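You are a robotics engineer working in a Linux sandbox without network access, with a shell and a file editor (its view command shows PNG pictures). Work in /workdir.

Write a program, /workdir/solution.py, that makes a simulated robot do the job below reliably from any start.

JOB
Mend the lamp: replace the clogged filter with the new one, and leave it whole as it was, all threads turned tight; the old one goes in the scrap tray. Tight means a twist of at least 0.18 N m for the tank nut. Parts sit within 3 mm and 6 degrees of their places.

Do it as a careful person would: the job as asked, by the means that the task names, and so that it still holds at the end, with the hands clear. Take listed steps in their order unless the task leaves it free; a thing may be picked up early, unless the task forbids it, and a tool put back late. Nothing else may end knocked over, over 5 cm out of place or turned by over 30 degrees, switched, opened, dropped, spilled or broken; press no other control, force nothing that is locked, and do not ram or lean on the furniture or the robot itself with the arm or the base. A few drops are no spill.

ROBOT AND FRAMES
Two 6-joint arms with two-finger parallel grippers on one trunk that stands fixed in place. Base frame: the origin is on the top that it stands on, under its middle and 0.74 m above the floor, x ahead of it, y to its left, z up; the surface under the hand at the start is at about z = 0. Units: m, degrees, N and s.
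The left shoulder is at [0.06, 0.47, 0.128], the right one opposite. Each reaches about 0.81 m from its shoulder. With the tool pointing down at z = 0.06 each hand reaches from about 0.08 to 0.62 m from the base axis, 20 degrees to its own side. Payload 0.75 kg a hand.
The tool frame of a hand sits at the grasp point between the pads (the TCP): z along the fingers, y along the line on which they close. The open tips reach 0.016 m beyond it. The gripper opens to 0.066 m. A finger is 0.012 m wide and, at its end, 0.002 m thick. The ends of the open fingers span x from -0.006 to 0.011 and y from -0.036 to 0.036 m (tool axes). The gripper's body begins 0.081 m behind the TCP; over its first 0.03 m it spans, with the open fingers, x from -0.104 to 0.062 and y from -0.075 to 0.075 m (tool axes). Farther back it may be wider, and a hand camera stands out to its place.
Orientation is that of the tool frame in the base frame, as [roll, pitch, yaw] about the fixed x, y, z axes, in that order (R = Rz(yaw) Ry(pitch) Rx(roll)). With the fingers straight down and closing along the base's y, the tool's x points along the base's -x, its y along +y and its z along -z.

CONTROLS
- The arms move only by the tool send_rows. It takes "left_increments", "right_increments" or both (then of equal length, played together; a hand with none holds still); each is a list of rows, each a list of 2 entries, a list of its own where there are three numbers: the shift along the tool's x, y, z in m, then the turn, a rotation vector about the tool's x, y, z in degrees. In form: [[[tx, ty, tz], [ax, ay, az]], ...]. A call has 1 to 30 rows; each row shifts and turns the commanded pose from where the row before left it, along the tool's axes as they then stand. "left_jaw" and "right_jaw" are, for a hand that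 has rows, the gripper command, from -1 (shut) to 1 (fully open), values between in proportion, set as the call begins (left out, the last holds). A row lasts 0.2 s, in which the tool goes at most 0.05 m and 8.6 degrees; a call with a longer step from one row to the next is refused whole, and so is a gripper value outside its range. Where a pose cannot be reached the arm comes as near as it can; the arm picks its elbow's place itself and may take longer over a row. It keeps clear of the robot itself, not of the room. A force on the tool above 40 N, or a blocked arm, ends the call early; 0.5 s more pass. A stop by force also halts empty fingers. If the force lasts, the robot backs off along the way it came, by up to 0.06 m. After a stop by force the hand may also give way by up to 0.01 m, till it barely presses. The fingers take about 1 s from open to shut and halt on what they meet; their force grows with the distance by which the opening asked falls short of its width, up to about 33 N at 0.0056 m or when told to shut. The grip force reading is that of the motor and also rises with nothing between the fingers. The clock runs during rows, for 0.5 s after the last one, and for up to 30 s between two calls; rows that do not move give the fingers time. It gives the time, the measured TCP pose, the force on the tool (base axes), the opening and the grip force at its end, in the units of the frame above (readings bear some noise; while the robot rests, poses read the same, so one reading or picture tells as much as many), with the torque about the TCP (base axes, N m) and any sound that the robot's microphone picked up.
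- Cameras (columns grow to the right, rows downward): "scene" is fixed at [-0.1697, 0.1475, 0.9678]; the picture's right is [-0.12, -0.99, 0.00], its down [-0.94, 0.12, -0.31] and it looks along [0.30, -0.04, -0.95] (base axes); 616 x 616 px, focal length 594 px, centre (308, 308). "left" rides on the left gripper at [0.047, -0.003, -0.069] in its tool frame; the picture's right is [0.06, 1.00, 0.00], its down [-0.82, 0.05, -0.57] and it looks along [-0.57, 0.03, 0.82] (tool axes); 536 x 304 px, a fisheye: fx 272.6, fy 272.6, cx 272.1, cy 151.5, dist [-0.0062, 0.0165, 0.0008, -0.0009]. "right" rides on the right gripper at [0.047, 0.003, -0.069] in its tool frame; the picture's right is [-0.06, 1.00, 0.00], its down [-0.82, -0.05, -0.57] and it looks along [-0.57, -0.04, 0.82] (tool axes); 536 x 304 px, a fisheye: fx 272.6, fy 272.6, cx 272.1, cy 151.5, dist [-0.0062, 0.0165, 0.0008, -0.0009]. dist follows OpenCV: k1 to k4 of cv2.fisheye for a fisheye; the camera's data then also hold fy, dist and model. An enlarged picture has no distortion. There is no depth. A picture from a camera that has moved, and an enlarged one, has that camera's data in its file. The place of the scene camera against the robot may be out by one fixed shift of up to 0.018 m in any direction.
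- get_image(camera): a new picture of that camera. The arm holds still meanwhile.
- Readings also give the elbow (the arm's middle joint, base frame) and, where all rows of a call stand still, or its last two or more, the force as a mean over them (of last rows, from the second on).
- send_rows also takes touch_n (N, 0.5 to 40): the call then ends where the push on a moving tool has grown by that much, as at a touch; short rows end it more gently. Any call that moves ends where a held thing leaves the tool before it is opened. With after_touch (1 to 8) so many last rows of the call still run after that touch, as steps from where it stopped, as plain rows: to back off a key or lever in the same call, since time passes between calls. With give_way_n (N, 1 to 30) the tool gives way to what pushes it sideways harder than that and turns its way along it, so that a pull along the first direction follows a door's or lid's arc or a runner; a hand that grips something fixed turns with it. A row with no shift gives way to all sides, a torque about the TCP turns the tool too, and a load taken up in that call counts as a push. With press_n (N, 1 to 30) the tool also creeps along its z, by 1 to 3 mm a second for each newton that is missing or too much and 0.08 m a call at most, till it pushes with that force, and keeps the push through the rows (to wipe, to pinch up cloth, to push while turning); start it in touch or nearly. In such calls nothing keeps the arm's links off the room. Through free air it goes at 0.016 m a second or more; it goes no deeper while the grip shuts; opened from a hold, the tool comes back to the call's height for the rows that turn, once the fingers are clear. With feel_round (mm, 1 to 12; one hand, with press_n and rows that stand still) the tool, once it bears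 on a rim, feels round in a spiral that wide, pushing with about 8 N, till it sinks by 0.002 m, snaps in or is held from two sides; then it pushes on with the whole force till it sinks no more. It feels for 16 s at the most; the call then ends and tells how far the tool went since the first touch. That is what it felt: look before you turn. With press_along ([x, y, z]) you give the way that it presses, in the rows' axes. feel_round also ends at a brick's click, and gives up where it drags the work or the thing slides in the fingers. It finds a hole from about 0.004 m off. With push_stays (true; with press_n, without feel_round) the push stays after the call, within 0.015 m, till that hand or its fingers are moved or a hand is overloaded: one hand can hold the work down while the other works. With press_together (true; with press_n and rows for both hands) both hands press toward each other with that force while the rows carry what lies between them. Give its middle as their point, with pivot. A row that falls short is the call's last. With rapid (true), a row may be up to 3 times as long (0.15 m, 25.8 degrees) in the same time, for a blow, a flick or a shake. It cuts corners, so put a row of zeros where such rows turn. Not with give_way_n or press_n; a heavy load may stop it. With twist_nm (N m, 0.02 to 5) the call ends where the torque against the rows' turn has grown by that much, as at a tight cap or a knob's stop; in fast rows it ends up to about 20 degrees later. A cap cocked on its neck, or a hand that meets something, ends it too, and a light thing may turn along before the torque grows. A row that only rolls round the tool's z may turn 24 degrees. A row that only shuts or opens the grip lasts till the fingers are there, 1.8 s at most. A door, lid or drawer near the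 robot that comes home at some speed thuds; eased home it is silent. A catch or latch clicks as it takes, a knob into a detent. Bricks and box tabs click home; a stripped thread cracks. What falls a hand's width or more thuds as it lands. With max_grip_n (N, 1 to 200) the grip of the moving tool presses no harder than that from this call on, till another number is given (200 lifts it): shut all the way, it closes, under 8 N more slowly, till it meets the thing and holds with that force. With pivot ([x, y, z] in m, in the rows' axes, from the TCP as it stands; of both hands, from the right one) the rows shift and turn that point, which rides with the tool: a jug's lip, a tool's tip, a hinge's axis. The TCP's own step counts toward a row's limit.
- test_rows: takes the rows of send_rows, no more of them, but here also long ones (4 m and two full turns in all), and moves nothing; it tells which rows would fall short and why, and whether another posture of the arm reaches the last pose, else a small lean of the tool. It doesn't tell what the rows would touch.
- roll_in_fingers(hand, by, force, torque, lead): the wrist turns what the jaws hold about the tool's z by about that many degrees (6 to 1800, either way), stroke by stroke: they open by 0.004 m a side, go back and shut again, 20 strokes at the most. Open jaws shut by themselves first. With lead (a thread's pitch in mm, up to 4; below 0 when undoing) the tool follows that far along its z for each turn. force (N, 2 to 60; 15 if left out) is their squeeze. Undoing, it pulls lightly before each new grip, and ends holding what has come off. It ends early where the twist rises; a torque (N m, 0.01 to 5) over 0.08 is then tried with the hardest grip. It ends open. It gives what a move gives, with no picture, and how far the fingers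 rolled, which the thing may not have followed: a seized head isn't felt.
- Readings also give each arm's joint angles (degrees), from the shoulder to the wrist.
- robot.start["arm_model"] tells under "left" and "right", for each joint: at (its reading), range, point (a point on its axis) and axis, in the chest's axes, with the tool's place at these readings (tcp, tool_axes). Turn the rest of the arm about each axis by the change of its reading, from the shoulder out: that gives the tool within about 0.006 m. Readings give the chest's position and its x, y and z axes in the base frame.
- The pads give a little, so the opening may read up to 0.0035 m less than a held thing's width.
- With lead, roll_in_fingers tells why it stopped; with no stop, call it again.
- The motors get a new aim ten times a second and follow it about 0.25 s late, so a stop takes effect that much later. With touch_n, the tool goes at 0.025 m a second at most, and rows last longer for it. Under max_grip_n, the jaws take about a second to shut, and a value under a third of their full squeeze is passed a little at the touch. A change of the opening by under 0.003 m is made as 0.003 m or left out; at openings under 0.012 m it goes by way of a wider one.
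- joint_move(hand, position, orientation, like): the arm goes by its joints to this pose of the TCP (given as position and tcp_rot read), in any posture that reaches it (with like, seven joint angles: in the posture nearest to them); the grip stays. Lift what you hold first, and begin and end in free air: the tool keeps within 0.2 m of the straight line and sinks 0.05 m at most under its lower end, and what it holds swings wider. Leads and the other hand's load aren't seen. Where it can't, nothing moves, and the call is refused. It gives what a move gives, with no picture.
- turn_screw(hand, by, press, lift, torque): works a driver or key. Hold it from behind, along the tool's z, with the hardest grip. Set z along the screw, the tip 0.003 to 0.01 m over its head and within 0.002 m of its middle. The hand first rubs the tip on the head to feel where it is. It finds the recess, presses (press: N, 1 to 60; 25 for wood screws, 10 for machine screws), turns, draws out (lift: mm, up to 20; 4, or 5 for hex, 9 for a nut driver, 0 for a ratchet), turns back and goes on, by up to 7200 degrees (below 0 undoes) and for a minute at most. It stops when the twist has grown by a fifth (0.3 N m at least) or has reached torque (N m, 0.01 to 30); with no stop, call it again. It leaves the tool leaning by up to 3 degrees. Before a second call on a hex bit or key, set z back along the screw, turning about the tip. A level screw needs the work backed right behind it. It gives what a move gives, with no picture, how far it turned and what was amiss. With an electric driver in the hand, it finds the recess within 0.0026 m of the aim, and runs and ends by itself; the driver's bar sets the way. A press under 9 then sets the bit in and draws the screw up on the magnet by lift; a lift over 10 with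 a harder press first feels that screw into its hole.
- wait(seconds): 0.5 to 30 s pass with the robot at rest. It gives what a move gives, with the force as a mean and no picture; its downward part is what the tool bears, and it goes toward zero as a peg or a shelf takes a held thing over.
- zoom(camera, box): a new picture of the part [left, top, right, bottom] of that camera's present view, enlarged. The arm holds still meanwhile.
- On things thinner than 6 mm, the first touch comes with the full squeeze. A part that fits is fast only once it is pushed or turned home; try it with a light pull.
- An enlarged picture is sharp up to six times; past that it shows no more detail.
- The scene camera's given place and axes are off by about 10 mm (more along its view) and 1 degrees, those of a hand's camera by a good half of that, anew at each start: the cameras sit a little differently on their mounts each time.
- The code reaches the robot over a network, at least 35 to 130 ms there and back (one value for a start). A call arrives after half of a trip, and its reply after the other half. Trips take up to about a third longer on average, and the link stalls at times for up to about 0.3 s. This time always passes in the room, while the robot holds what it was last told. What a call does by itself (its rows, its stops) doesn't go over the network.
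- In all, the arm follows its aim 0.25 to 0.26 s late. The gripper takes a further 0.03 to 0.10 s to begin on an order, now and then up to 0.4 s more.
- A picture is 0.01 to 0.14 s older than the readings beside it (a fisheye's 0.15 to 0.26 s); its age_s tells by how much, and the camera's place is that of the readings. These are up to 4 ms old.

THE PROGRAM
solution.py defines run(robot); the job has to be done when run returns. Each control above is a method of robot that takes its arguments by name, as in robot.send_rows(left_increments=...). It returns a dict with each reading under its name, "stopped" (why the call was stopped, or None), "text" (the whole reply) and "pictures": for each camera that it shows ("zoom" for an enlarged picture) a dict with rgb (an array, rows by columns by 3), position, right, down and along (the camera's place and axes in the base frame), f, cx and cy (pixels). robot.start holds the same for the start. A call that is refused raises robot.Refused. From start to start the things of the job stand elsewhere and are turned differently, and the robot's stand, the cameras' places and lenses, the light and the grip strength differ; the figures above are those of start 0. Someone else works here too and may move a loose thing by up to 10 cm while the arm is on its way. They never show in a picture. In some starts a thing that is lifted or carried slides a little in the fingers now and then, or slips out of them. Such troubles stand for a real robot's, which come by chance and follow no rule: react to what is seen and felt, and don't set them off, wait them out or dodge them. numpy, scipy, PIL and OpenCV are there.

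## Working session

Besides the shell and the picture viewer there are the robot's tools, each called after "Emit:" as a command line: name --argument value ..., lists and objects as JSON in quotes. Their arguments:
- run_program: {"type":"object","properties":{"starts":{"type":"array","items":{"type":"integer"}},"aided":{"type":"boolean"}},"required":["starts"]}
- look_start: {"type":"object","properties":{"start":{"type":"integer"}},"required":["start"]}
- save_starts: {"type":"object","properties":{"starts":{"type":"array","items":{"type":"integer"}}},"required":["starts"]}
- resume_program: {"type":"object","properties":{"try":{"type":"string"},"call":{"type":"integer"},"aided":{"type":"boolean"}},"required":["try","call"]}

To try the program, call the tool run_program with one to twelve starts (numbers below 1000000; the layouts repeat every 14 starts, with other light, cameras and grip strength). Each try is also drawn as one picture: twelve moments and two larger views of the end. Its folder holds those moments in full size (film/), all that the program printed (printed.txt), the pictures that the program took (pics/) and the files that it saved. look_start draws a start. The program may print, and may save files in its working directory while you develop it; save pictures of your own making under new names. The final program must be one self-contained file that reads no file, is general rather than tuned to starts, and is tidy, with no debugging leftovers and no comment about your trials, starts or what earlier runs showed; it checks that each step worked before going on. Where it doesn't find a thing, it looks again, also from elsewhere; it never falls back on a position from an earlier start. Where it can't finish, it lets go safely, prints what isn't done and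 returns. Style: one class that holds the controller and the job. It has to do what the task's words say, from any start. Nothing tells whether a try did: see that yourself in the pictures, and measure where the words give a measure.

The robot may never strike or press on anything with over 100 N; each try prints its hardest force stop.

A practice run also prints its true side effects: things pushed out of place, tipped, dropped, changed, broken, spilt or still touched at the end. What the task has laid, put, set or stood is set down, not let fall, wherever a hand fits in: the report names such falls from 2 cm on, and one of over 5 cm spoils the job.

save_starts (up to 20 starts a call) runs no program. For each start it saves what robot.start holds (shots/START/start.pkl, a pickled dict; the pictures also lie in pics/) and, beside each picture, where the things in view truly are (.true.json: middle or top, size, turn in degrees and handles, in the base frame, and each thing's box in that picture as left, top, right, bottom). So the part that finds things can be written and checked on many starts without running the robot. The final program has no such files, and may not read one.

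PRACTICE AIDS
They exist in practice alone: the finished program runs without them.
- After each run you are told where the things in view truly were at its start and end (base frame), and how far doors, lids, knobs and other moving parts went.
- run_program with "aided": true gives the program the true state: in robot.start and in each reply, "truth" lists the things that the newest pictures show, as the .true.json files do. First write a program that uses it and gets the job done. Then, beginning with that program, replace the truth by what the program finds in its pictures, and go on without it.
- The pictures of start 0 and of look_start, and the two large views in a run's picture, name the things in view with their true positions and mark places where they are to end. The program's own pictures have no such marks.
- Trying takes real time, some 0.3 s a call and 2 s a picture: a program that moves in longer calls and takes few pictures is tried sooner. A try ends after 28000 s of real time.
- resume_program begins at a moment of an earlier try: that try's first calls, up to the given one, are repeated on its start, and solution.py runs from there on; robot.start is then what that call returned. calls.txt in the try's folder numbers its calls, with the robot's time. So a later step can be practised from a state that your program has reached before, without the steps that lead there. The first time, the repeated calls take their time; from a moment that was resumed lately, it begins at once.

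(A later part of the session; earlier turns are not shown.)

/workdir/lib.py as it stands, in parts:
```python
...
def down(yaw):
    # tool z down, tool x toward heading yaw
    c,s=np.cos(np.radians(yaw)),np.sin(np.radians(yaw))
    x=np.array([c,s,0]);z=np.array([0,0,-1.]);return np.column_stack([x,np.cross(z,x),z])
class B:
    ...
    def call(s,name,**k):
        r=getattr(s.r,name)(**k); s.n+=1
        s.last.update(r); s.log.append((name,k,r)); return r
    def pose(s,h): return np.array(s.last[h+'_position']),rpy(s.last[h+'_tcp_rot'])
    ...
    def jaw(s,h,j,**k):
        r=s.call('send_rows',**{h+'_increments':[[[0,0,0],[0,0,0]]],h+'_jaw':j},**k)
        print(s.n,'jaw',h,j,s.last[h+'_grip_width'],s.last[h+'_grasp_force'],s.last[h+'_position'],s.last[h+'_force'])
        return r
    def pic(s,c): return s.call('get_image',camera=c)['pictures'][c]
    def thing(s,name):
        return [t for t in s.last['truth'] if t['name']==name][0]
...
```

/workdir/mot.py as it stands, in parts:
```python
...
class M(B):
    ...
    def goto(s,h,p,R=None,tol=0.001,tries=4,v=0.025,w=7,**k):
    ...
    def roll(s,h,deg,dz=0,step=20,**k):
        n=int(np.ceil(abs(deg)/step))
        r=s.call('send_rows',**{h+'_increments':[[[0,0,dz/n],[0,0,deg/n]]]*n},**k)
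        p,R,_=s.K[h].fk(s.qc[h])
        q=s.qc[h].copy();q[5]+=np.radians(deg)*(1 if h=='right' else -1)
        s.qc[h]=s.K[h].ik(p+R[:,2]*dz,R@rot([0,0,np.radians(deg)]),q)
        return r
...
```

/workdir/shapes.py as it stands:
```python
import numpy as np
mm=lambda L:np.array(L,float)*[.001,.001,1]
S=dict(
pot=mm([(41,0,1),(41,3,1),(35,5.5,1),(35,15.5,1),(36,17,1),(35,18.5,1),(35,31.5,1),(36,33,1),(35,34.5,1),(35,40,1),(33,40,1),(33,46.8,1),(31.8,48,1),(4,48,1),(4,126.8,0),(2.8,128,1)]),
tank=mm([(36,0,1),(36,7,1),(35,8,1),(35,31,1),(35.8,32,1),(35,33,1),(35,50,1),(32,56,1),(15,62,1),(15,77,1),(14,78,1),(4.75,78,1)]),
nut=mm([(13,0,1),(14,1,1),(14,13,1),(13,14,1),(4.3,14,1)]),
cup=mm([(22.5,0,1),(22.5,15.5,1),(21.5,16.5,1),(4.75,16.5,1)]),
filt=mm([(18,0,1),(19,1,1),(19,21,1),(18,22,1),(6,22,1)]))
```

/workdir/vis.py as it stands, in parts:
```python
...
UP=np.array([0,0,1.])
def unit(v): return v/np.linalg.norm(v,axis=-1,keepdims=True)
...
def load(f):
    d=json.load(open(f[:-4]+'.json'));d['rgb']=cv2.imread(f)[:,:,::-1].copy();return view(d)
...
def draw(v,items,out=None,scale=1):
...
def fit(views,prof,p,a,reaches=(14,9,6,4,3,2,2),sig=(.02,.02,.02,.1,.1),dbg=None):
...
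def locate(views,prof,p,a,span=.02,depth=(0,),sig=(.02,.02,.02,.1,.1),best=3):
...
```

View /workdir/m1.png

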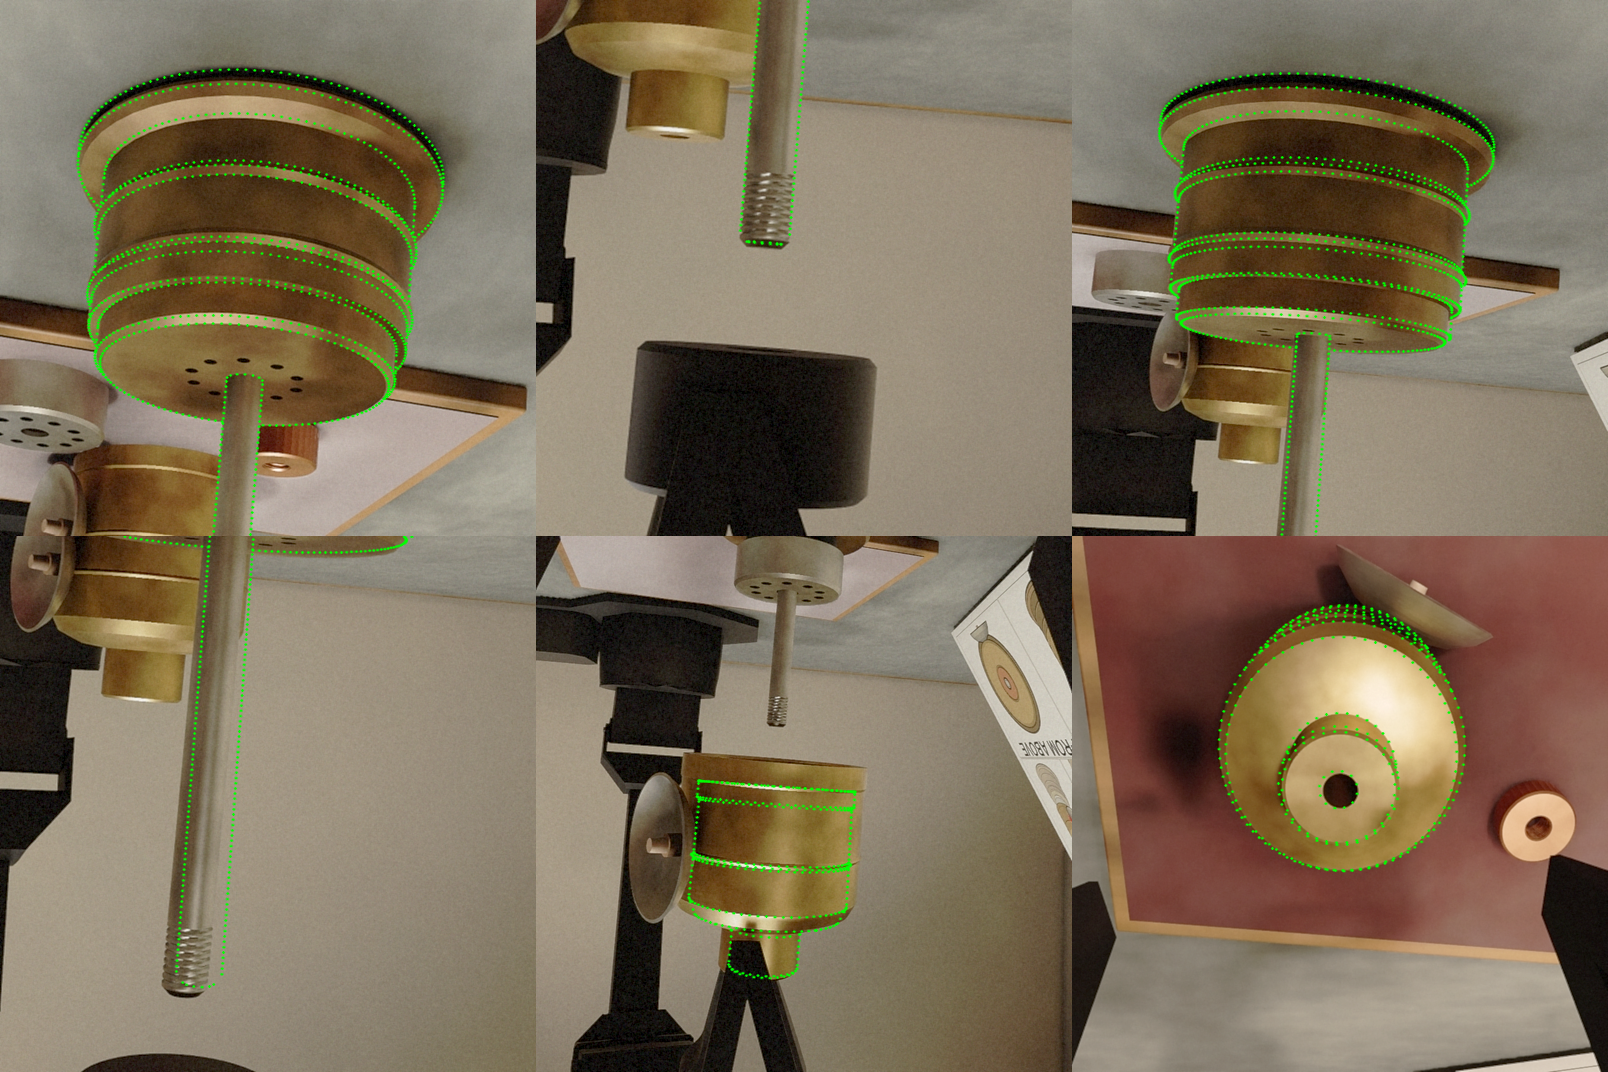

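```bash
cd /workdir; ls runs/012_start0/pics/*zoom.png runs/011_start0/pics/*zoom.png | tr '\n' ' '; cat > t2.py <<'E'
from vis import *
from shapes import S
np.set_printoptions(precision=2,suppress=True,linewidth=150)
r13='runs/013_start0/pics/';r12='runs/012_start0/pics/';r11='runs/011_start0/pics/'
A=unit(np.array([-0.03,-0.018,1]));off=np.array([-.0084,.0113,-.0066])
def at(p): return np.array([p[0],p[1],0])+off+A*p[2]
sets=dict(
pot=[([r12+'354_zoom.png',r13+'358_zoom.png',r13+'359_zoom.png',r13+'360_zoom.png'],at([.173,-.035,0]),A),([r13+'363_zoom.png',r13+'364_zoom.png',r13+'365_zoom.png'],[0.168,-0.028,-0.003],unit(np.array([-.03,0,1]))),([r12+'353_zoom.png'],[.178,-.035,.01],UP),([r12+'331_zoom.png'],[.178,-.035,.01],UP)],
tank=[([r11+'261_zoom.png'],at([.174,-.034,.141]),A),([r12+'280_zoom.png'],[0.1588,-0.2518,0.0203],unit(np.array([-0.0472,-0.0235,0.9986]))),([r11+'217_zoom.png',r11+'218_zoom.png'],at([.172,-.033,.04]),A),([r11+'234_zoom.png'],[.178,-.035,.05],UP),([r13+'360_zoom.png'],at([.153,-.252,.01]),A)],
cup=[([r12+'326_zoom.png'],[.118,-.165,.02],UP),([r12+'284_zoom.png'],[.178,-.035,.066],UP),([r11+'260_zoom.png',r11+'261_zoom.png'],at([.172,-.034,.056]),A),([r12+'310_zoom.png'],at([.174,-.035,.143]),A),([r13+'360_zoom.png'],at([.112,-.165,.01]),A)],
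nut=[([r11+'218_zoom.png',r11+'217_zoom.png'],at([.173,-.030,.145]),A),([r12+'280_zoom.png'],[.198,-.185,.02],UP),(['runs/003_start0/pics/054_zoom.png'],[.168,-.022,.128],UP),(['runs/002_start3/pics/006_zoom.png'],[.136,.006,.118],UP)],
filt=[(['runs/002_start3/pics/007_zoom.png'],[.092,.194,.01],UP),([r13+'359_zoom.png'],at([.173,-.036,.144]),A),([r12+'310_zoom.png'],at([.173,-.036,.048]),A),([r12+'331_zoom.png'],[.178,-.035,.058],UP)])
import sys
name=sys.argv[1];prof=S[name].copy();prof0=prof.copy()
anch=dict(pot=[(0,0),(1,0),(len(prof)-1,1),(len(prof)-3,1),(len(prof)-4,1)],tank=[(0,0),(0,1),(len(prof)-1,1),(len(prof)-2,1)],nut=[(1,0),(2,0),(0,1),(3,1),(4,1)],cup=[(0,1),(0,0),(1,0)],filt=[(1,0),(2,0),(0,1),(3,1),(4,1)])[name]
poses=[]
for fs,p,a in sets[name]:
    V=[load(f) for f in fs]
    p,a,q,C=locate(V,prof,np.array(p,float),a,.02 if a is UP else .006,(-.006,0,.006),best=6,sig=(.005,.005,.005,.03,.03))
    poses.append([V,p,a])
n=len(prof)
for it in range(int(sys.argv[2])):
    H=np.eye(2*n)/.0005**2;g=np.zeros(2*n)
    for i,c in anch: H[2*i+c,2*i+c]+=1e12
    for i in range(n-1):
        for c in (0,1):
            if prof0[i,c]==prof0[i+1,c]:
                e=np.zeros(2*n);e[2*i+c]=1;e[2*i+2+c]=-1;H+=1e12*np.outer(e,e)
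    qs=[]
    for ps in poses:
        d={};ps[1],ps[2],q,C=fit(ps[0],prof,ps[1],ps[2],reaches=(6,4,3),dbg=d);qs.append(q)
        B=np.zeros((len(d['D']),2*n));I=d['I'];k=np.arange(len(I))
        for c in (0,1):
            np.add.at(B,(k,2*I[:,0].astype(int)+c),d['X'][:,c]*(1-I[:,2]));np.add.at(B,(k,2*I[:,1].astype(int)+c),d['X'][:,c]*I[:,2])
        w=d['w'][:,None];J=d['J']
        Bp=B-J@np.linalg.solve(J.T@(J*w)+np.eye(5)*100,J.T@(B*w))
        H+=Bp.T@(Bp*w);g+=Bp.T@(d['w']*d['D'])
    prof[:,:2]+=np.linalg.solve(H,g).reshape(n,2)
    if it%4==0: print(it,np.array(qs))
print([(round(r*1000,2).item(),round(z*1000,2).item(),int(u)) for r,z,u in prof])
ims=[]
for V,p,a in poses:
    print(p*1000,np.degrees(a[:2]))
    for v in V[:2]: ims.append(cv2.resize(draw(v,[(prof,p,a,(0,255,0))]),(536,536)))
while len(ims)%3: ims.append(ims[0]*0)
cv2.imwrite('m1.png',np.vstack([np.hstack(ims[i:i+3]) for i in range(0,len(ims),3)]))
E
sed -i 's/pot=mm(.*/pot=mm([(41,0,1),(41,3,1),(35,6.3,1),(35,16.5,1),(36,17.5,1),(35,18.5,1),(35,31,1),(36,32,1),(35,33,1),(35,40,1),(33,40,1),(33,46.8,1),(31.8,48,1),(4,48,1),(4,126.8,0),(2.8,128,1)]),/' shapes.py
time python3 t2.py pot 13
```

```text
runs/011_start0/pics/217_zoom.png runs/011_start0/pics/218_zoom.png runs/011_start0/pics/234_zoom.png runs/011_start0/pics/260_zoom.png runs/011_start0/pics/261_zoom.png runs/012_start0/pics/263_zoom.png runs/012_start0/pics/267_zoom.png runs/012_start0/pics/280_zoom.png runs/012_start0/pics/284_zoom.png runs/012_start0/pics/310_zoom.png runs/012_start0/pics/314_zoom.png runs/012_start0/pics/326_zoom.png runs/012_start0/pics/331_zoom.png runs/012_start0/pics/353_zoom.png runs/012_start0/pics/354_zoom.png 0 [0.56 0.37 0.55 0.62]
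4 [0.76 0.44 0.69 0.81]
8 [0.76 0.44 0.68 0.81]
12 [0.76 0.44 0.68 0.8 ]
[(41.0, 0.06, 1), (41.0, 2.74, 1), (35.07, 6.94, 1), (35.07, 17.1, 1), (35.79, 17.33, 1), (34.97, 18.84, 1), (34.97, 31.18, 1), (35.86, 31.39, 1), (35.07, 32.95, 1), (35.07, 39.94, 1), (32.51, 39.94, 1), (32.51, 46.4, 1), (31.06, 48.0, 1), (4.03, 48.0, 1), (4.02, 126.8, 0), (2.83, 128.0, 1)]
[164.62 -22.83  -6.14] [-1.73 -0.54]
[169.04 -28.09  -1.92] [-2.1   0.88]
[178.36 -30.04   3.22] [-3.12 -0.6 ]
[177.37 -28.97   4.92] [-1.81 -1.33]
real	0m8.284s
user	0m11.025s
sys	0m0.176s
```

View /workdir/m1.png

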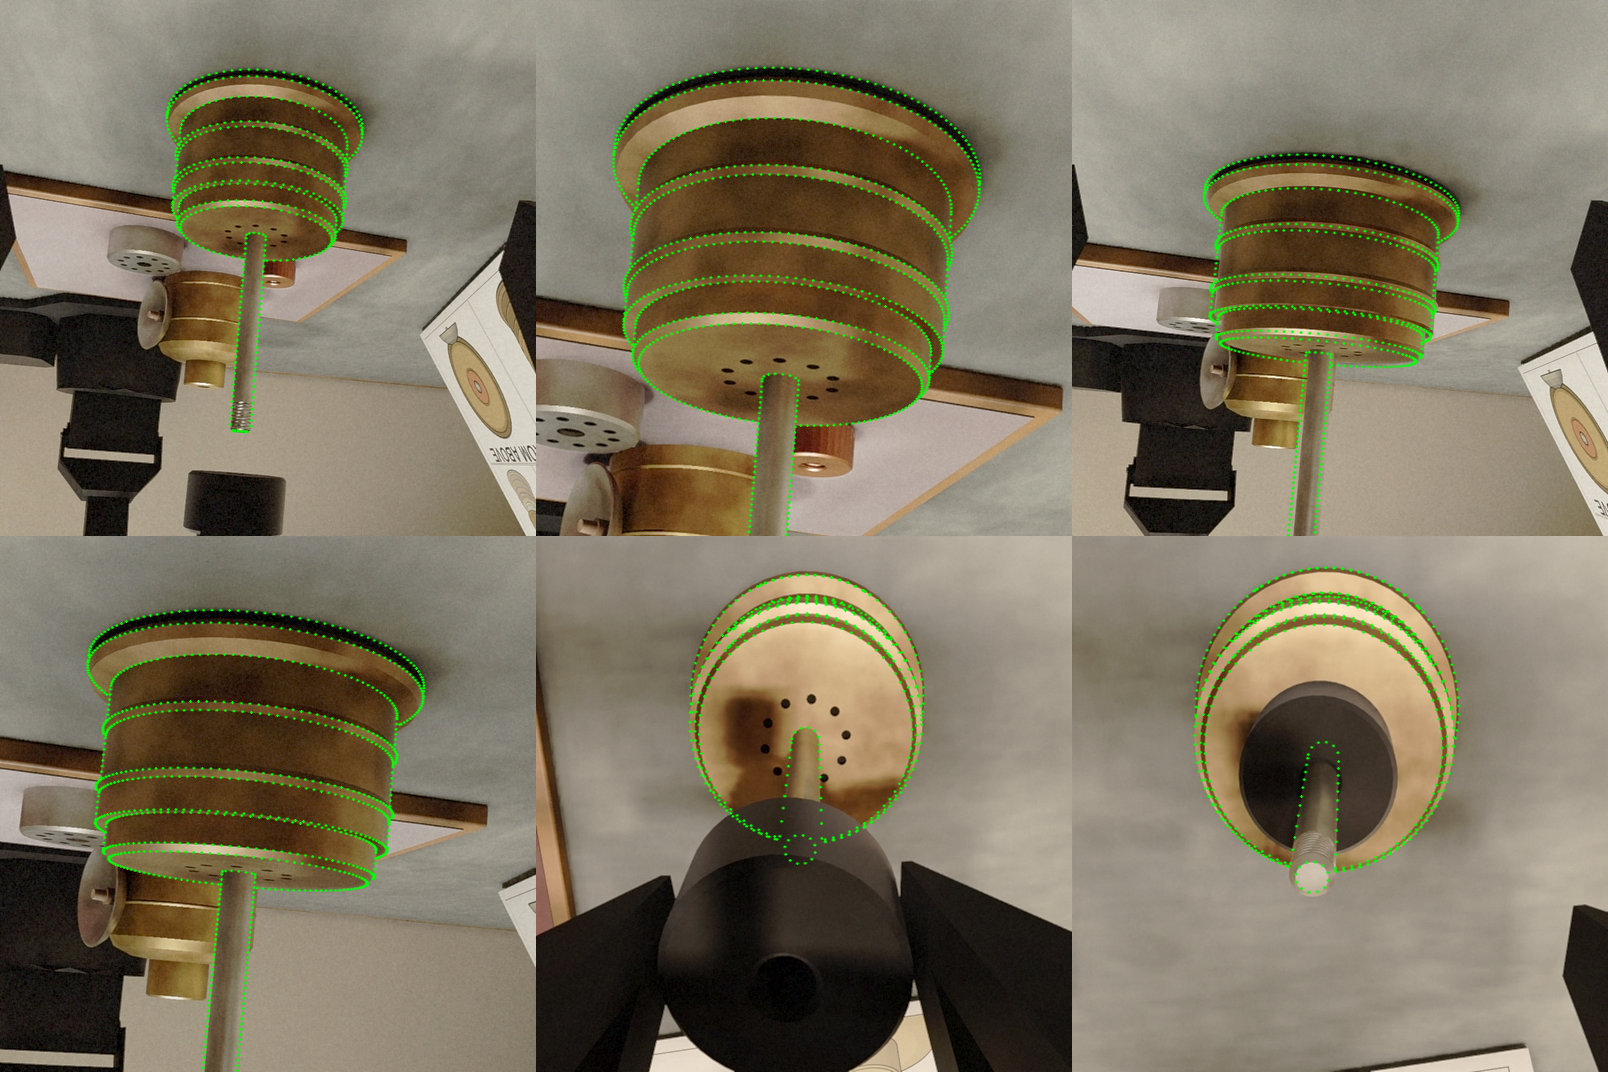

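```bash
cd /workdir; sed -i 's/pot=mm(.*/pot=mm([(41,0,1),(41,2.8,1),(35,7,1),(35,16,0),(35.8,17.4,1),(35,18.9,1),(35,30,0),(35.8,31.5,1),(35,33,1),(35,40,1),(32.5,40,1),(32.5,46.5,1),(31,48,1),(4,48,1),(4,126.8,0),(2.8,128,1)]),/; s/tank=mm(.*/tank=mm([(36,0,1),(36,8,1),(35,9,1),(35,33,1),(35.7,34,1),(35,35,1),(35,50,1),(32,56,1),(15,62,1),(15,77,1),(14,78,1),(4.75,78,1)]),/' shapes.py; python3 t2.py tank 21; cp m1.png m2.png; for n in cup nut filt; do python3 t2.py $n 13; cp m1.png m_$n.png; done
```

```text
0 [0.59 0.56 0.54 0.53 0.38]
4 [0.62 0.68 0.61 0.69 0.4 ]
8 [0.63 0.68 0.64 0.7  0.4 ]
12 [0.62 0.68 0.65 0.7  0.4 ]
16 [0.63 0.68 0.66 0.7  0.39]
20 [0.63 0.68 0.71 0.7  0.37]
[(36.0, 0.0, 1), (36.0, 8.07, 1), (35.54, 9.16, 1), (35.54, 33.02, 1), (36.16, 34.03, 1), (35.58, 35.13, 1), (35.58, 50.02, 1), (32.86, 55.09, 1), (14.92, 60.05, 1), (14.92, 76.97, 1), (13.94, 78.0, 1), (4.5, 78.0, 1)]
[161.06 -22.56 135.34] [-2.15 -1.3 ]
[ 158.88 -252.18   17.55] [-1.75 -0.74]
[162.85 -19.5   33.98] [-1.84 -0.68]
[175.3  -26.71  46.23] [-1.52 -1.29]
[ 138.29 -242.65   -0.03] [-3.8  -1.69]
0 [0.68 0.7  0.75 0.75 0.64]
4 [0.81 0.71 0.8  0.81 0.81]
8 [0.81 0.71 0.8  0.81 0.81]
12 [0.81 0.71 0.8  0.81 0.81]
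[(22.5, -0.0, 1), (22.5, 15.12, 1), (21.56, 16.74, 1), (4.46, 16.74, 1)]
[ 114.1  -161.54   15.  ] [-1.52 -1.4 ]
[175.93 -29.99  58.13] [-1.76 -0.76]
[162.79 -23.5   49.25] [-2.03 -0.72]
[161.38 -25.75 136.65] [-1.57  0.19]
[  95.98 -151.98   -0.84] [-1.93 -0.71]
0 [0.56 0.5  0.61 0.25]
4 [0.68 0.59 0.69 0.26]
8 [0.68 0.59 0.69 0.26]
12 [0.68 0.59 0.69 0.26]
[(13.14, -0.0, 1), (14.0, 0.8, 1), (14.0, 13.26, 1), (13.32, 14.0, 1), (4.46, 14.0, 1)]
[160.43 -18.38 139.33] [ 0.14 -2.03]
[ 199.11 -181.95   17.81] [-1.6  -0.39]
[166.33 -22.44 120.58] [-0.88 -0.66]
[112.26  13.72 118.45] [ 0.69 -1.73]
0 [0.25 0.57 0.74 0.67]
4 [0.26 0.58 0.77 0.72]
8 [0.27 0.57 0.77 0.72]
12 [0.26 0.57 0.77 0.72]
[(17.76, -0.0, 1), (19.0, 0.96, 1), (19.0, 20.97, 1), (17.82, 22.0, 1), (5.69, 22.0, 1)]
[ 68.18 201.8   12.81] [ 3.17 -2.94]
[160.73 -25.23 138.43] [-2.    2.41]
[163.2  -23.51  41.92] [-1.95 -0.3 ]
[176.05 -30.88  52.56] [-1.96 -1.16]
```

View /workdir/m2.png

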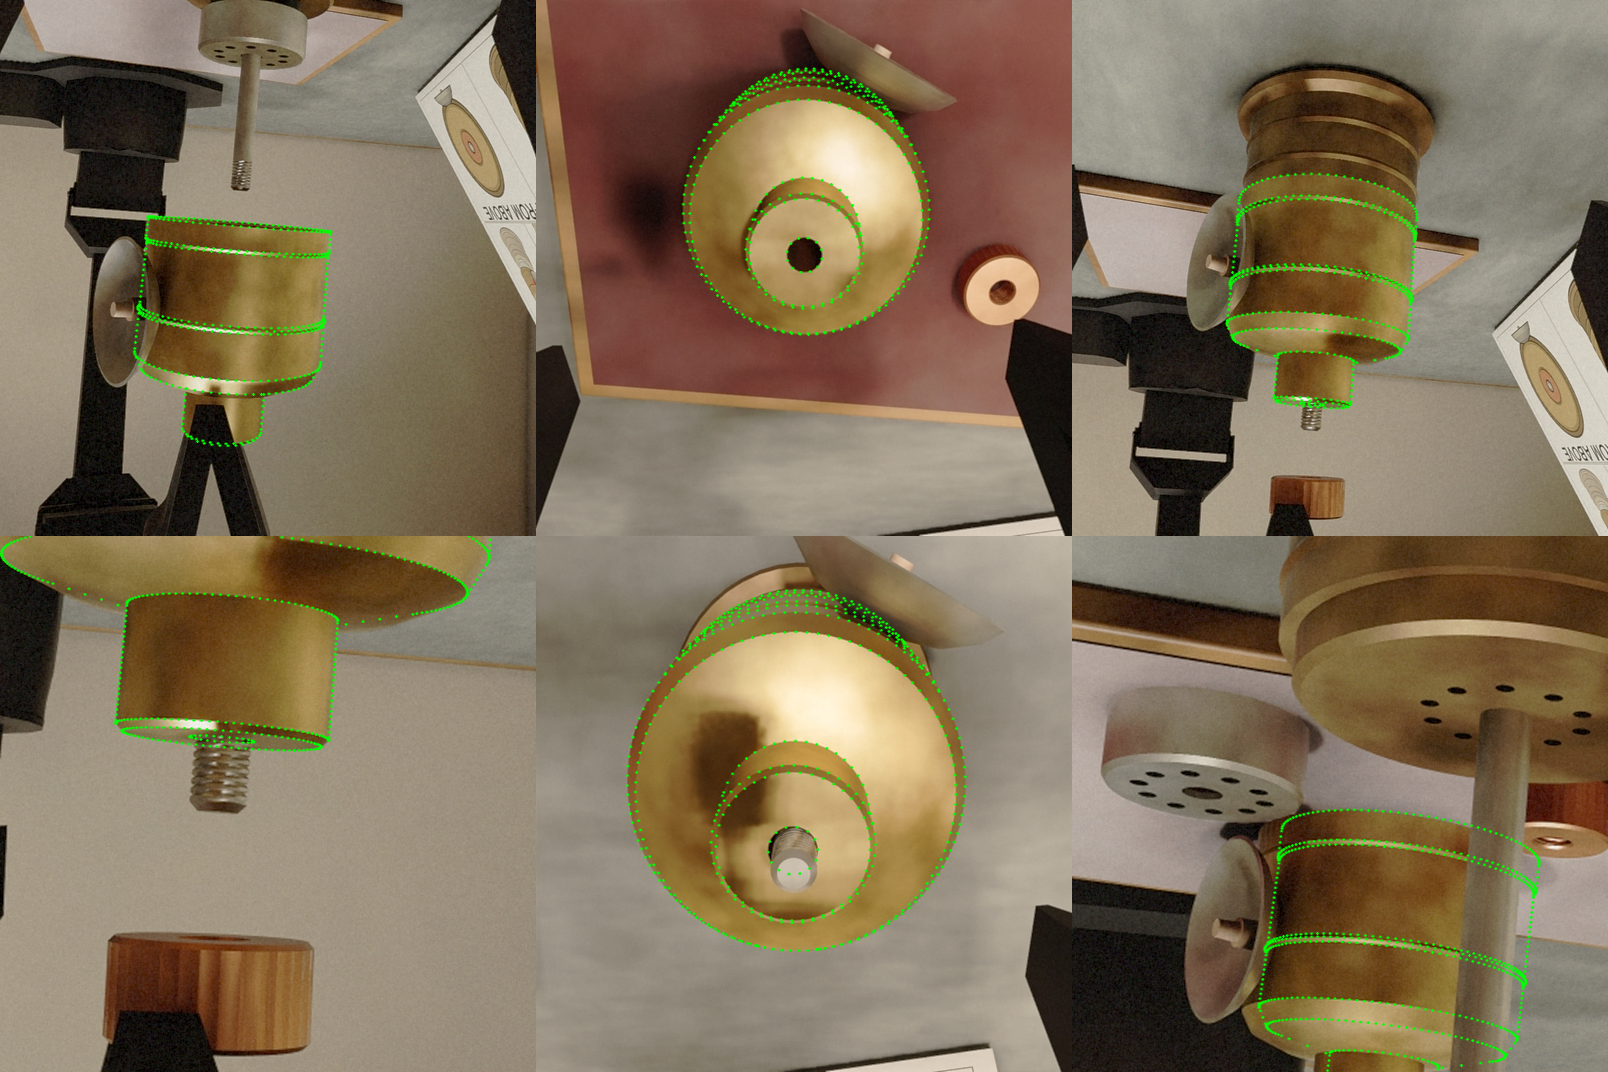

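```bash
cd /workdir; cat > shapes.py <<'E'
import numpy as np
mm=lambda L:np.array(L,float)*[.001,.001,1]
S=dict(
pot=mm([(41,0,1),(41,2.8,1),(35,7,1),(35,16,0),(35.8,17.4,1),(35,18.9,1),(35,30,0),(35.8,31.5,1),(35,33,1),(35,40,1),(32.5,40,1),(32.5,46.5,1),(31,48,1),(4,48,1),(4,126.8,0),(2.8,128,1)]),
tank=mm([(36,0,1),(36,8,1),(35.5,9,1),(35.5,33,1),(36.1,34,1),(35.5,35,1),(35.5,50,1),(32.9,55,1),(15,60,1),(15,77,1),(14,78,1),(4.5,78,1)]),
nut=mm([(13.2,0,1),(14,.8,1),(14,13.2,1),(13.2,14,1),(4.5,14,1)]),
cup=mm([(22.5,0,1),(22.5,15,1),(21.5,16.6,1),(4.5,16.6,1)]),
filt=mm([(17.8,0,1),(19,1.1,1),(19,20.9,1),(17.8,22,1),(5.7,22,1)]))
S['lamp']=np.vstack([S['pot'][:10],S['tank'][:-1]+[0,.04,0],S['nut']+[0,.118,0]])
E
cat > solution.py <<'E'
import sys,os
sys.path.insert(0,'/workdir')
from mot import *
def run(robot):
    b=M(robot);b.quiet=True
    L=np.array(b.thing('tank nut')['centre']);out={'L':L}
    for h,sg in(('right',-1),('left',1)):
        b.goto(h,[0.2,sg*0.12,0.24],down(180),tries=1)
        b.goto(h,[L[0],L[1],0.175],down(180),tries=2)
        D=out[h]=dict(f=[],r=[])
        for j in (1,0.1,-0.7,-1):
            b.jaw(h,j);b.call('wait',seconds=.6)
            D['f'].append((b.last[h+'_grip_width'],b.pose(h),b.pic(h),b.call('zoom',camera=h,box=[140,20,400,280])['pictures']['zoom']))
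        b.jaw(h,1)
        for a in (0,-60,120,-60):
            if a: b.roll(h,a)
            b.call('wait',seconds=.6)
            D['r'].append((b.pose(h),b.call('zoom',camera=h,box=[180,0,360,180])['pictures']['zoom']))
        b.goto(h,[0.2,sg*0.25,0.24],down(180),tries=1)
    pickle.dump(out,open('cal.pkl','wb'))
E
```

```text
(no output)
```

Emit:
run_program --starts '[0,1,2,4,6,8]' --aided true

```text
start 0: the program ran to its end; ended at 56 s after 64 calls; force stops 0; side effects: none; picture: runs/014_start0/film.png
truly, at the start (base frame, m): carbide pot middle [0.166, -0.025, 0.064], turned -160.0 degrees; filter middle [0.009, 0.206, 0.021], turned -47.0 degrees; water tank middle [0.164, -0.02, 0.079], turned -160.0 degrees; tank nut middle [0.166, -0.025, 0.125], turned -160.0 degrees; scrap tray top [0.317, 0.166, 0.004], turned -103.0 degrees; carbide lamp leaflet middle [0.424, -0.16, 0.133], turned -83.0 degrees; scrap tray middle [0.317, 0.166, 0.011], turned -103.0 degrees; carbide lamp parts board middle [0.134, -0.235, 0.005], turned -99.0 degrees; carbide lamp parts board middle [0.076, 0.23, 0.005], turned -83.0 degrees
truly, at the end (base frame, m): carbide pot middle [0.166, -0.025, 0.064], turned -160.0 degrees; filter middle [0.009, 0.206, 0.021], turned -47.0 degrees; water tank middle [0.164, -0.02, 0.079], turned -160.0 degrees; tank nut middle [0.166, -0.025, 0.125], turned -160.0 degrees; scrap tray top [0.317, 0.166, 0.004], turned -103.0 degrees; carbide lamp parts board middle [0.134, -0.235, 0.005], turned -99.0 degrees; carbide lamp parts board middle [0.076, 0.23, 0.005], turned -83.0 degrees; scrap tray middle [0.317, 0.166, 0.011], turned -103.0 degrees; carbide lamp leaflet middle [0.424, -0.16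, 0.133], turned -83.0 degrees
4 jaw right 1 0.066 0.0 [0.1652, -0.0245, 0.1738] [-3.2, -14.9, -5.2]
8 jaw right 0.1 0.036 0.1 [0.1652, -0.0245, 0.1738] [-1.6, -7.9, -0.9]
12 jaw right -0.7 0.01 0.1 [0.1652, -0.0245, 0.1738] [-2.5, -7.4, -1.9]
16 jaw right -1 0.0 25.9 [0.1652, -0.0245, 0.1738] [-2.3, -6.9, -2.2]
20 jaw right 1 0.066 0.0 [0.1652, -0.0244, 0.1738] [-2.5, -8.1, -1.2]
36 jaw left 1 0.066 0.0 [0.1656, -0.0259, 0.1749] [-4.3, 19.7, -6.6]
40 jaw left 0.1 0.036 0.0 [0.1658, -0.0259, 0.1749] [-2.3, 6.9, -0.5]
44 jaw left -0.7 0.01 0.0 [0.1668, -0.026, 0.1749] [-0.1, 2.9, 1.5]
48 jaw left -1 0.0 26.3 [0.167, -0.026, 0.1749] [-0.8, 1.5, 1.6]
52 jaw left 1 0.066 0.0 [0.167, -0.0263, 0.1748] [1.2, -2.1, 4.0]

start 1: the program ran to its end; ended at 54 s after 64 calls; force stops 0; side effects: none; picture: runs/014_start1/film.png
truly, at the start (base frame, m): carbide pot middle [0.172, -0.031, 0.064], turned -85.0 degrees; filter middle [0.145, 0.126, 0.019], turned -49.0 degrees; water tank middle [0.166, -0.031, 0.079], turned -85.0 degrees; tank nut middle [0.172, -0.031, 0.125], turned -85.0 degrees; scrap tray top [0.321, 0.165, 0.004], turned -101.0 degrees; carbide lamp leaflet middle [0.394, -0.153, 0.133], turned -79.0 degrees; scrap tray middle [0.321, 0.165, 0.011], turned -101.0 degrees; carbide lamp parts board middle [0.099, 0.245, 0.005], turned -93.0 degrees; carbide lamp parts board middle [0.099, -0.254, 0.005], turned -101.0 degrees
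truly, at the end (base frame, m): carbide pot middle [0.172, -0.031, 0.064], turned -85.0 degrees; filter middle [0.145, 0.126, 0.019], turned -49.0 degrees; water tank middle [0.166, -0.031, 0.079], turned -85.0 degrees; tank nut middle [0.172, -0.031, 0.125], turned -85.0 degrees; scrap tray top [0.321, 0.165, 0.004], turned -101.0 degrees; carbide lamp parts board middle [0.099, 0.245, 0.005], turned -93.0 degrees; carbide lamp parts board middle [0.099, -0.254, 0.005], turned -101.0 degrees; carbide lamp leaflet middle [0.394, -0.153, 0.133], turned -79.0 degrees; scrap tray middle [0.321, 0.165, 0.011], turned -101.0 degrees
4 jaw right 1 0.066 0.1 [0.1724, -0.0305, 0.1747] [-4.1, -14.4, -4.8]
8 jaw right 0.1 0.036 0.0 [0.1724, -0.0305, 0.1747] [-2.1, -9.3, -3.1]
12 jaw right -0.7 0.0101 0.0 [0.1723, -0.0305, 0.1747] [-2.6, -10.3, -1.5]
16 jaw right -1 0.0 26.5 [0.1723, -0.0305, 0.1747] [-1.3, -10.0, -1.3]
20 jaw right 1 0.066 0.1 [0.1723, -0.0305, 0.1747] [-2.3, -9.7, -2.4]
36 jaw left 1 0.066 0.0 [0.1717, -0.033, 0.1781] [6.4, -25.0, 6.6]
40 jaw left 0.1 0.036 0.1 [0.1717, -0.0329, 0.1779] [5.5, -25.4, 6.7]
44 jaw left -0.7 0.0101 0.0 [0.1714, -0.033, 0.1779] [3.2, -13.3, 0.6]
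48 jaw left -1 0.0 25.2 [0.1716, -0.033, 0.1779] [3.0, -8.0, -1.4]
52 jaw left 1 0.066 0.1 [0.1712, -0.0328, 0.1779] [1.5, -8.1, -1.8]

start 2: the program ran to its end; ended at 56 s after 64 calls; force stops 0; side effects: none; picture: runs/014_start2/film.png
truly, at the start (base frame, m): carbide pot middle [0.171, 0.02, 0.064], turned -95.0 degrees; filter middle [0.085, 0.22, 0.021], turned -28.0 degrees; water tank middle [0.166, 0.02, 0.079], turned -95.0 degrees; tank nut middle [0.171, 0.02, 0.125], turned -95.0 degrees; scrap tray top [0.301, 0.19, 0.004], turned -79.0 degrees; scrap tray middle [0.301, 0.19, 0.011], turned -79.0 degrees; carbide lamp leaflet middle [0.429, -0.184, 0.133], turned -92.0 degrees; carbide lamp parts board middle [0.066, 0.231, 0.005], turned -70.0 degrees; carbide lamp parts board middle [0.046, -0.203, 0.005], turned -86.0 degrees
truly, at the end (base frame, m): carbide pot middle [0.171, 0.02, 0.064], turned -95.0 degrees; filter middle [0.085, 0.22, 0.021], turned -28.0 degrees; water tank middle [0.166, 0.02, 0.079], turned -95.0 degrees; tank nut middle [0.171, 0.02, 0.125], turned -95.0 degrees; scrap tray top [0.301, 0.19, 0.004], turned -79.0 degrees; scrap tray middle [0.301, 0.19, 0.011], turned -79.0 degrees; carbide lamp parts board middle [0.066, 0.231, 0.005], turned -70.0 degrees; carbide lamp leaflet middle [0.429, -0.184, 0.133], turned -92.0 degrees; carbide lamp parts board middle [0.046, -0.203, 0.005], turned -86.0 degrees
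4 jaw right 1 0.0659 0.1 [0.1712, 0.0202, 0.1751] [-2.1, -13.1, -3.4]
8 jaw right 0.1 0.0359 0.2 [0.1704, 0.0206, 0.1751] [-4.0, -16.7, -5.7]
12 jaw right -0.7 0.01 0.2 [0.1704, 0.0206, 0.1751] [-3.8, -16.6, -5.4]
16 jaw right -1 0.0 25.8 [0.1704, 0.0206, 0.1751] [-3.3, -16.6, -4.9]
20 jaw right 1 0.0659 0.0 [0.1704, 0.0206, 0.1751] [-4.3, -16.5, -5.0]
36 jaw left 1 0.0659 0.0 [0.1715, 0.0184, 0.1755] [-4.9, 15.0, -3.7]
40 jaw left 0.1 0.0359 0.0 [0.1718, 0.0176, 0.1754] [-1.4, 5.0, -0.3]
44 jaw left -0.7 0.01 0.2 [0.172, 0.0172, 0.1759] [-5.2, 16.2, -6.7]
48 jaw left -1 0.0 26.1 [0.172, 0.0173, 0.1759] [-1.6, 5.5, 0.2]
52 jaw left 1 0.0659 0.0 [0.172, 0.0172, 0.1759] [-1.2, 5.5, -0.2]

start 4: the program ran to its end; ended at 57 s after 64 calls; force stops 0; side effects: none; picture: runs/014_start4/film.png
truly, at the start (base frame, m): carbide pot middle [0.169, 0.006, 0.064], turned -22.0 degrees; filter middle [0.053, 0.131, 0.018], turned 35.0 degrees; water tank middle [0.167, 0.001, 0.079], turned -22.0 degrees; tank nut middle [0.169, 0.006, 0.125], turned -22.0 degrees; scrap tray top [0.32, 0.18, 0.004], turned -104.0 degrees; carbide lamp leaflet middle [0.369, -0.144, 0.133], turned -93.0 degrees; scrap tray middle [0.32, 0.18, 0.011], turned -104.0 degrees; carbide lamp parts board middle [0.085, 0.25, 0.005], turned -90.0 degrees; carbide lamp parts board middle [0.092, -0.25, 0.005], turned -91.0 degrees
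truly, at the end (base frame, m): carbide pot middle [0.169, 0.006, 0.064], turned -22.0 degrees; filter middle [0.053, 0.131, 0.018], turned 35.0 degrees; water tank middle [0.167, 0.001, 0.079], turned -22.0 degrees; tank nut middle [0.169, 0.006, 0.125], turned -22.0 degrees; scrap tray top [0.32, 0.18, 0.004], turned -104.0 degrees; carbide lamp leaflet middle [0.369, -0.144, 0.133], turned -93.0 degrees; carbide lamp parts board middle [0.085, 0.25, 0.005], turned -90.0 degrees; carbide lamp parts board middle [0.092, -0.25, 0.005], turned -91.0 degrees; scrap tray middle [0.32, 0.18, 0.011], turned -104.0 degrees
4 jaw right 1 0.066 0.1 [0.1685, 0.0069, 0.174] [-4.5, -19.6, -7.8]
8 jaw right 0.1 0.036 0.1 [0.1689, 0.0066, 0.1739] [-5.1, -18.1, -6.3]
12 jaw right -0.7 0.01 0.0 [0.1685, 0.0067, 0.1739] [-3.5, -11.4, -3.2]
16 jaw right -1 0.0 25.4 [0.1686, 0.0075, 0.1742] [-2.2, -5.2, 0.4]
20 jaw right 1 0.066 0.0 [0.1686, 0.0072, 0.1741] [-0.9, -3.3, -1.2]
36 jaw left 1 0.066 0.1 [0.1704, 0.0046, 0.175] [-0.2, -2.8, 4.7]
40 jaw left 0.1 0.036 0.1 [0.1704, 0.0047, 0.1743] [-1.1, 4.0, 1.9]
44 jaw left -0.7 0.01 0.0 [0.17, 0.0046, 0.1743] [-1.6, 4.0, 1.2]
48 jaw left -1 0.0 25.9 [0.17, 0.0046, 0.1743] [-1.5, 6.3, -0.5]
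52 jaw left 1 0.066 0.1 [0.17, 0.0046, 0.1743] [-1.3, 6.7, -0.4]

start 6: the program ran to its end; ended at 55 s after 64 calls; force stops 0; side effects: none; picture: runs/014_start6/film.png
truly, at the start (base frame, m): carbide pot middle [0.199, -0.015, 0.064], turned -84.0 degrees; filter middle [0.079, 0.167, 0.021], turned 167.0 degrees; water tank middle [0.194, -0.016, 0.079], turned -84.0 degrees; tank nut middle [0.199, -0.015, 0.125], turned -84.0 degrees; scrap tray top [0.286, 0.246, 0.004], turned -96.0 degrees; carbide lamp leaflet middle [0.404, -0.136, 0.133], turned -97.0 degrees; scrap tray middle [0.286, 0.246, 0.011], turned -96.0 degrees; carbide lamp parts board middle [0.064, 0.215, 0.005], turned -100.0 degrees; carbide lamp parts board middle [0.1, -0.213, 0.005], turned -102.0 degrees
truly, at the end (base frame, m): carbide pot middle [0.199, -0.015, 0.064], turned -84.0 degrees; filter middle [0.079, 0.167, 0.021], turned 167.0 degrees; water tank middle [0.194, -0.016, 0.079], turned -84.0 degrees; tank nut middle [0.199, -0.015, 0.125], turned -84.0 degrees; scrap tray top [0.286, 0.246, 0.004], turned -96.0 degrees; scrap tray middle [0.286, 0.246, 0.011], turned -96.0 degrees; carbide lamp parts board middle [0.1, -0.213, 0.005], turned -102.0 degrees; carbide lamp parts board middle [0.064, 0.215, 0.005], turned -100.0 degrees; carbide lamp leaflet middle [0.404, -0.136, 0.133], turned -97.0 degrees
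4 jaw right 1 0.0659 0.0 [0.1993, -0.0152, 0.1738] [-6.0, -16.2, -7.0]
8 jaw right 0.1 0.0358 0.1 [0.1997, -0.0152, 0.1746] [-4.4, -14.5, -5.5]
12 jaw right -0.7 0.0099 0.1 [0.1995, -0.0152, 0.1746] [-3.4, -10.8, -2.4]
16 jaw right -1 0.0 25.3 [0.2001, -0.0154, 0.1746] [-2.7, -9.1, -1.0]
20 jaw right 1 0.0659 0.1 [0.1997, -0.0156, 0.175] [0.3, 1.6, 1.3]
36 jaw left 1 0.0659 0.1 [0.1998, -0.0169, 0.175] [-3.4, 16.3, -6.5]
40 jaw left 0.1 0.0358 0.1 [0.1994, -0.017, 0.175] [-0.4, 5.3, -0.1]
44 jaw left -0.7 0.0099 0.0 [0.1989, -0.0169, 0.1751] [-0.6, 4.4, 0.8]
48 jaw left -1 0.0 25.9 [0.1989, -0.0169, 0.1751] [-2.8, 11.5, -1.7]
52 jaw left 1 0.0659 0.0 [0.1989, -0.0169, 0.1751] [-2.6, 10.8, -1.9]

start 8: the program ran to its end; ended at 57 s after 64 calls; force stops 0; side effects: none; picture: runs/014_start8/film.png
truly, at the start (base frame, m): carbide pot middle [0.199, 0.018, 0.064], turned -25.0 degrees; filter middle [0.028, 0.198, 0.021], turned 174.0 degrees; water tank middle [0.197, 0.013, 0.079], turned -25.0 degrees; tank nut middle [0.199, 0.018, 0.125], turned -25.0 degrees; scrap tray top [0.293, 0.214, 0.004], turned -88.0 degrees; carbide lamp leaflet middle [0.433, -0.138, 0.133], turned -83.0 degrees; scrap tray middle [0.293, 0.214, 0.011], turned -88.0 degrees; carbide lamp parts board middle [0.131, -0.243, 0.005], turned -100.0 degrees; carbide lamp parts board middle [0.069, 0.243, 0.005], turned -100.0 degrees
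truly, at the end (base frame, m): carbide pot middle [0.199, 0.018, 0.064], turned -25.0 degrees; filter middle [0.028, 0.198, 0.021], turned 174.0 degrees; water tank middle [0.197, 0.013, 0.079], turned -25.0 degrees; tank nut middle [0.199, 0.018, 0.125], turned -25.0 degrees; scrap tray top [0.293, 0.214, 0.004], turned -88.0 degrees; carbide lamp parts board middle [0.131, -0.243, 0.005], turned -100.0 degrees; scrap tray middle [0.293, 0.214, 0.011], turned -88.0 degrees; carbide lamp parts board middle [0.069, 0.243, 0.005], turned -100.0 degrees; carbide lamp leaflet middle [0.433, -0.138, 0.133], turned -83.0 degrees
4 jaw right 1 0.066 0.0 [0.1988, 0.0178, 0.1757] [-6.0, -18.7, -6.4]
8 jaw right 0.1 0.036 0.0 [0.1986, 0.0183, 0.1761] [-5.9, -17.9, -6.3]
12 jaw right -0.7 0.01 0.1 [0.1993, 0.0189, 0.1757] [0.0, -0.4, 2.4]
16 jaw right -1 0.0 26.0 [0.1989, 0.0187, 0.1759] [-5.0, -16.4, -5.7]
20 jaw right 1 0.066 0.1 [0.1991, 0.0183, 0.1758] [-4.1, -16.8, -6.4]
36 jaw left 1 0.066 0.0 [0.1987, 0.0161, 0.174] [-0.5, 6.2, -1.4]
40 jaw left 0.1 0.036 0.1 [0.1987, 0.016, 0.174] [1.3, -1.8, 4.6]
44 jaw left -0.7 0.01 0.0 [0.1987, 0.0159, 0.174] [1.0, -2.4, 3.1]
48 jaw left -1 0.0 25.9 [0.1987, 0.0158, 0.174] [1.0, -3.5, 4.2]
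52 jaw left 1 0.0657 0.0 [0.1987, 0.0163, 0.174] [-3.0, 9.2, -3.7]
```

```bash
cd /workdir; python3 - <<'E'
import pickle,cv2,numpy as np
d=pickle.load(open('runs/014_start0/cal.pkl','rb'))
ims=[(255*(x[3]['rgb'][:,:,::-1]/255.)**.45).astype(np.uint8) for h in('right','left') for x in (d[h]['f'][0],d[h]['f'][1],d[h]['f'][3])]
print([x[0] for x in d['right']['f']])
cv2.imwrite('m1.png',np.vstack([np.hstack(ims[:3]),np.hstack(ims[3:])]))
E
```

```text
[0.066, 0.036, 0.01, 0.0]
```

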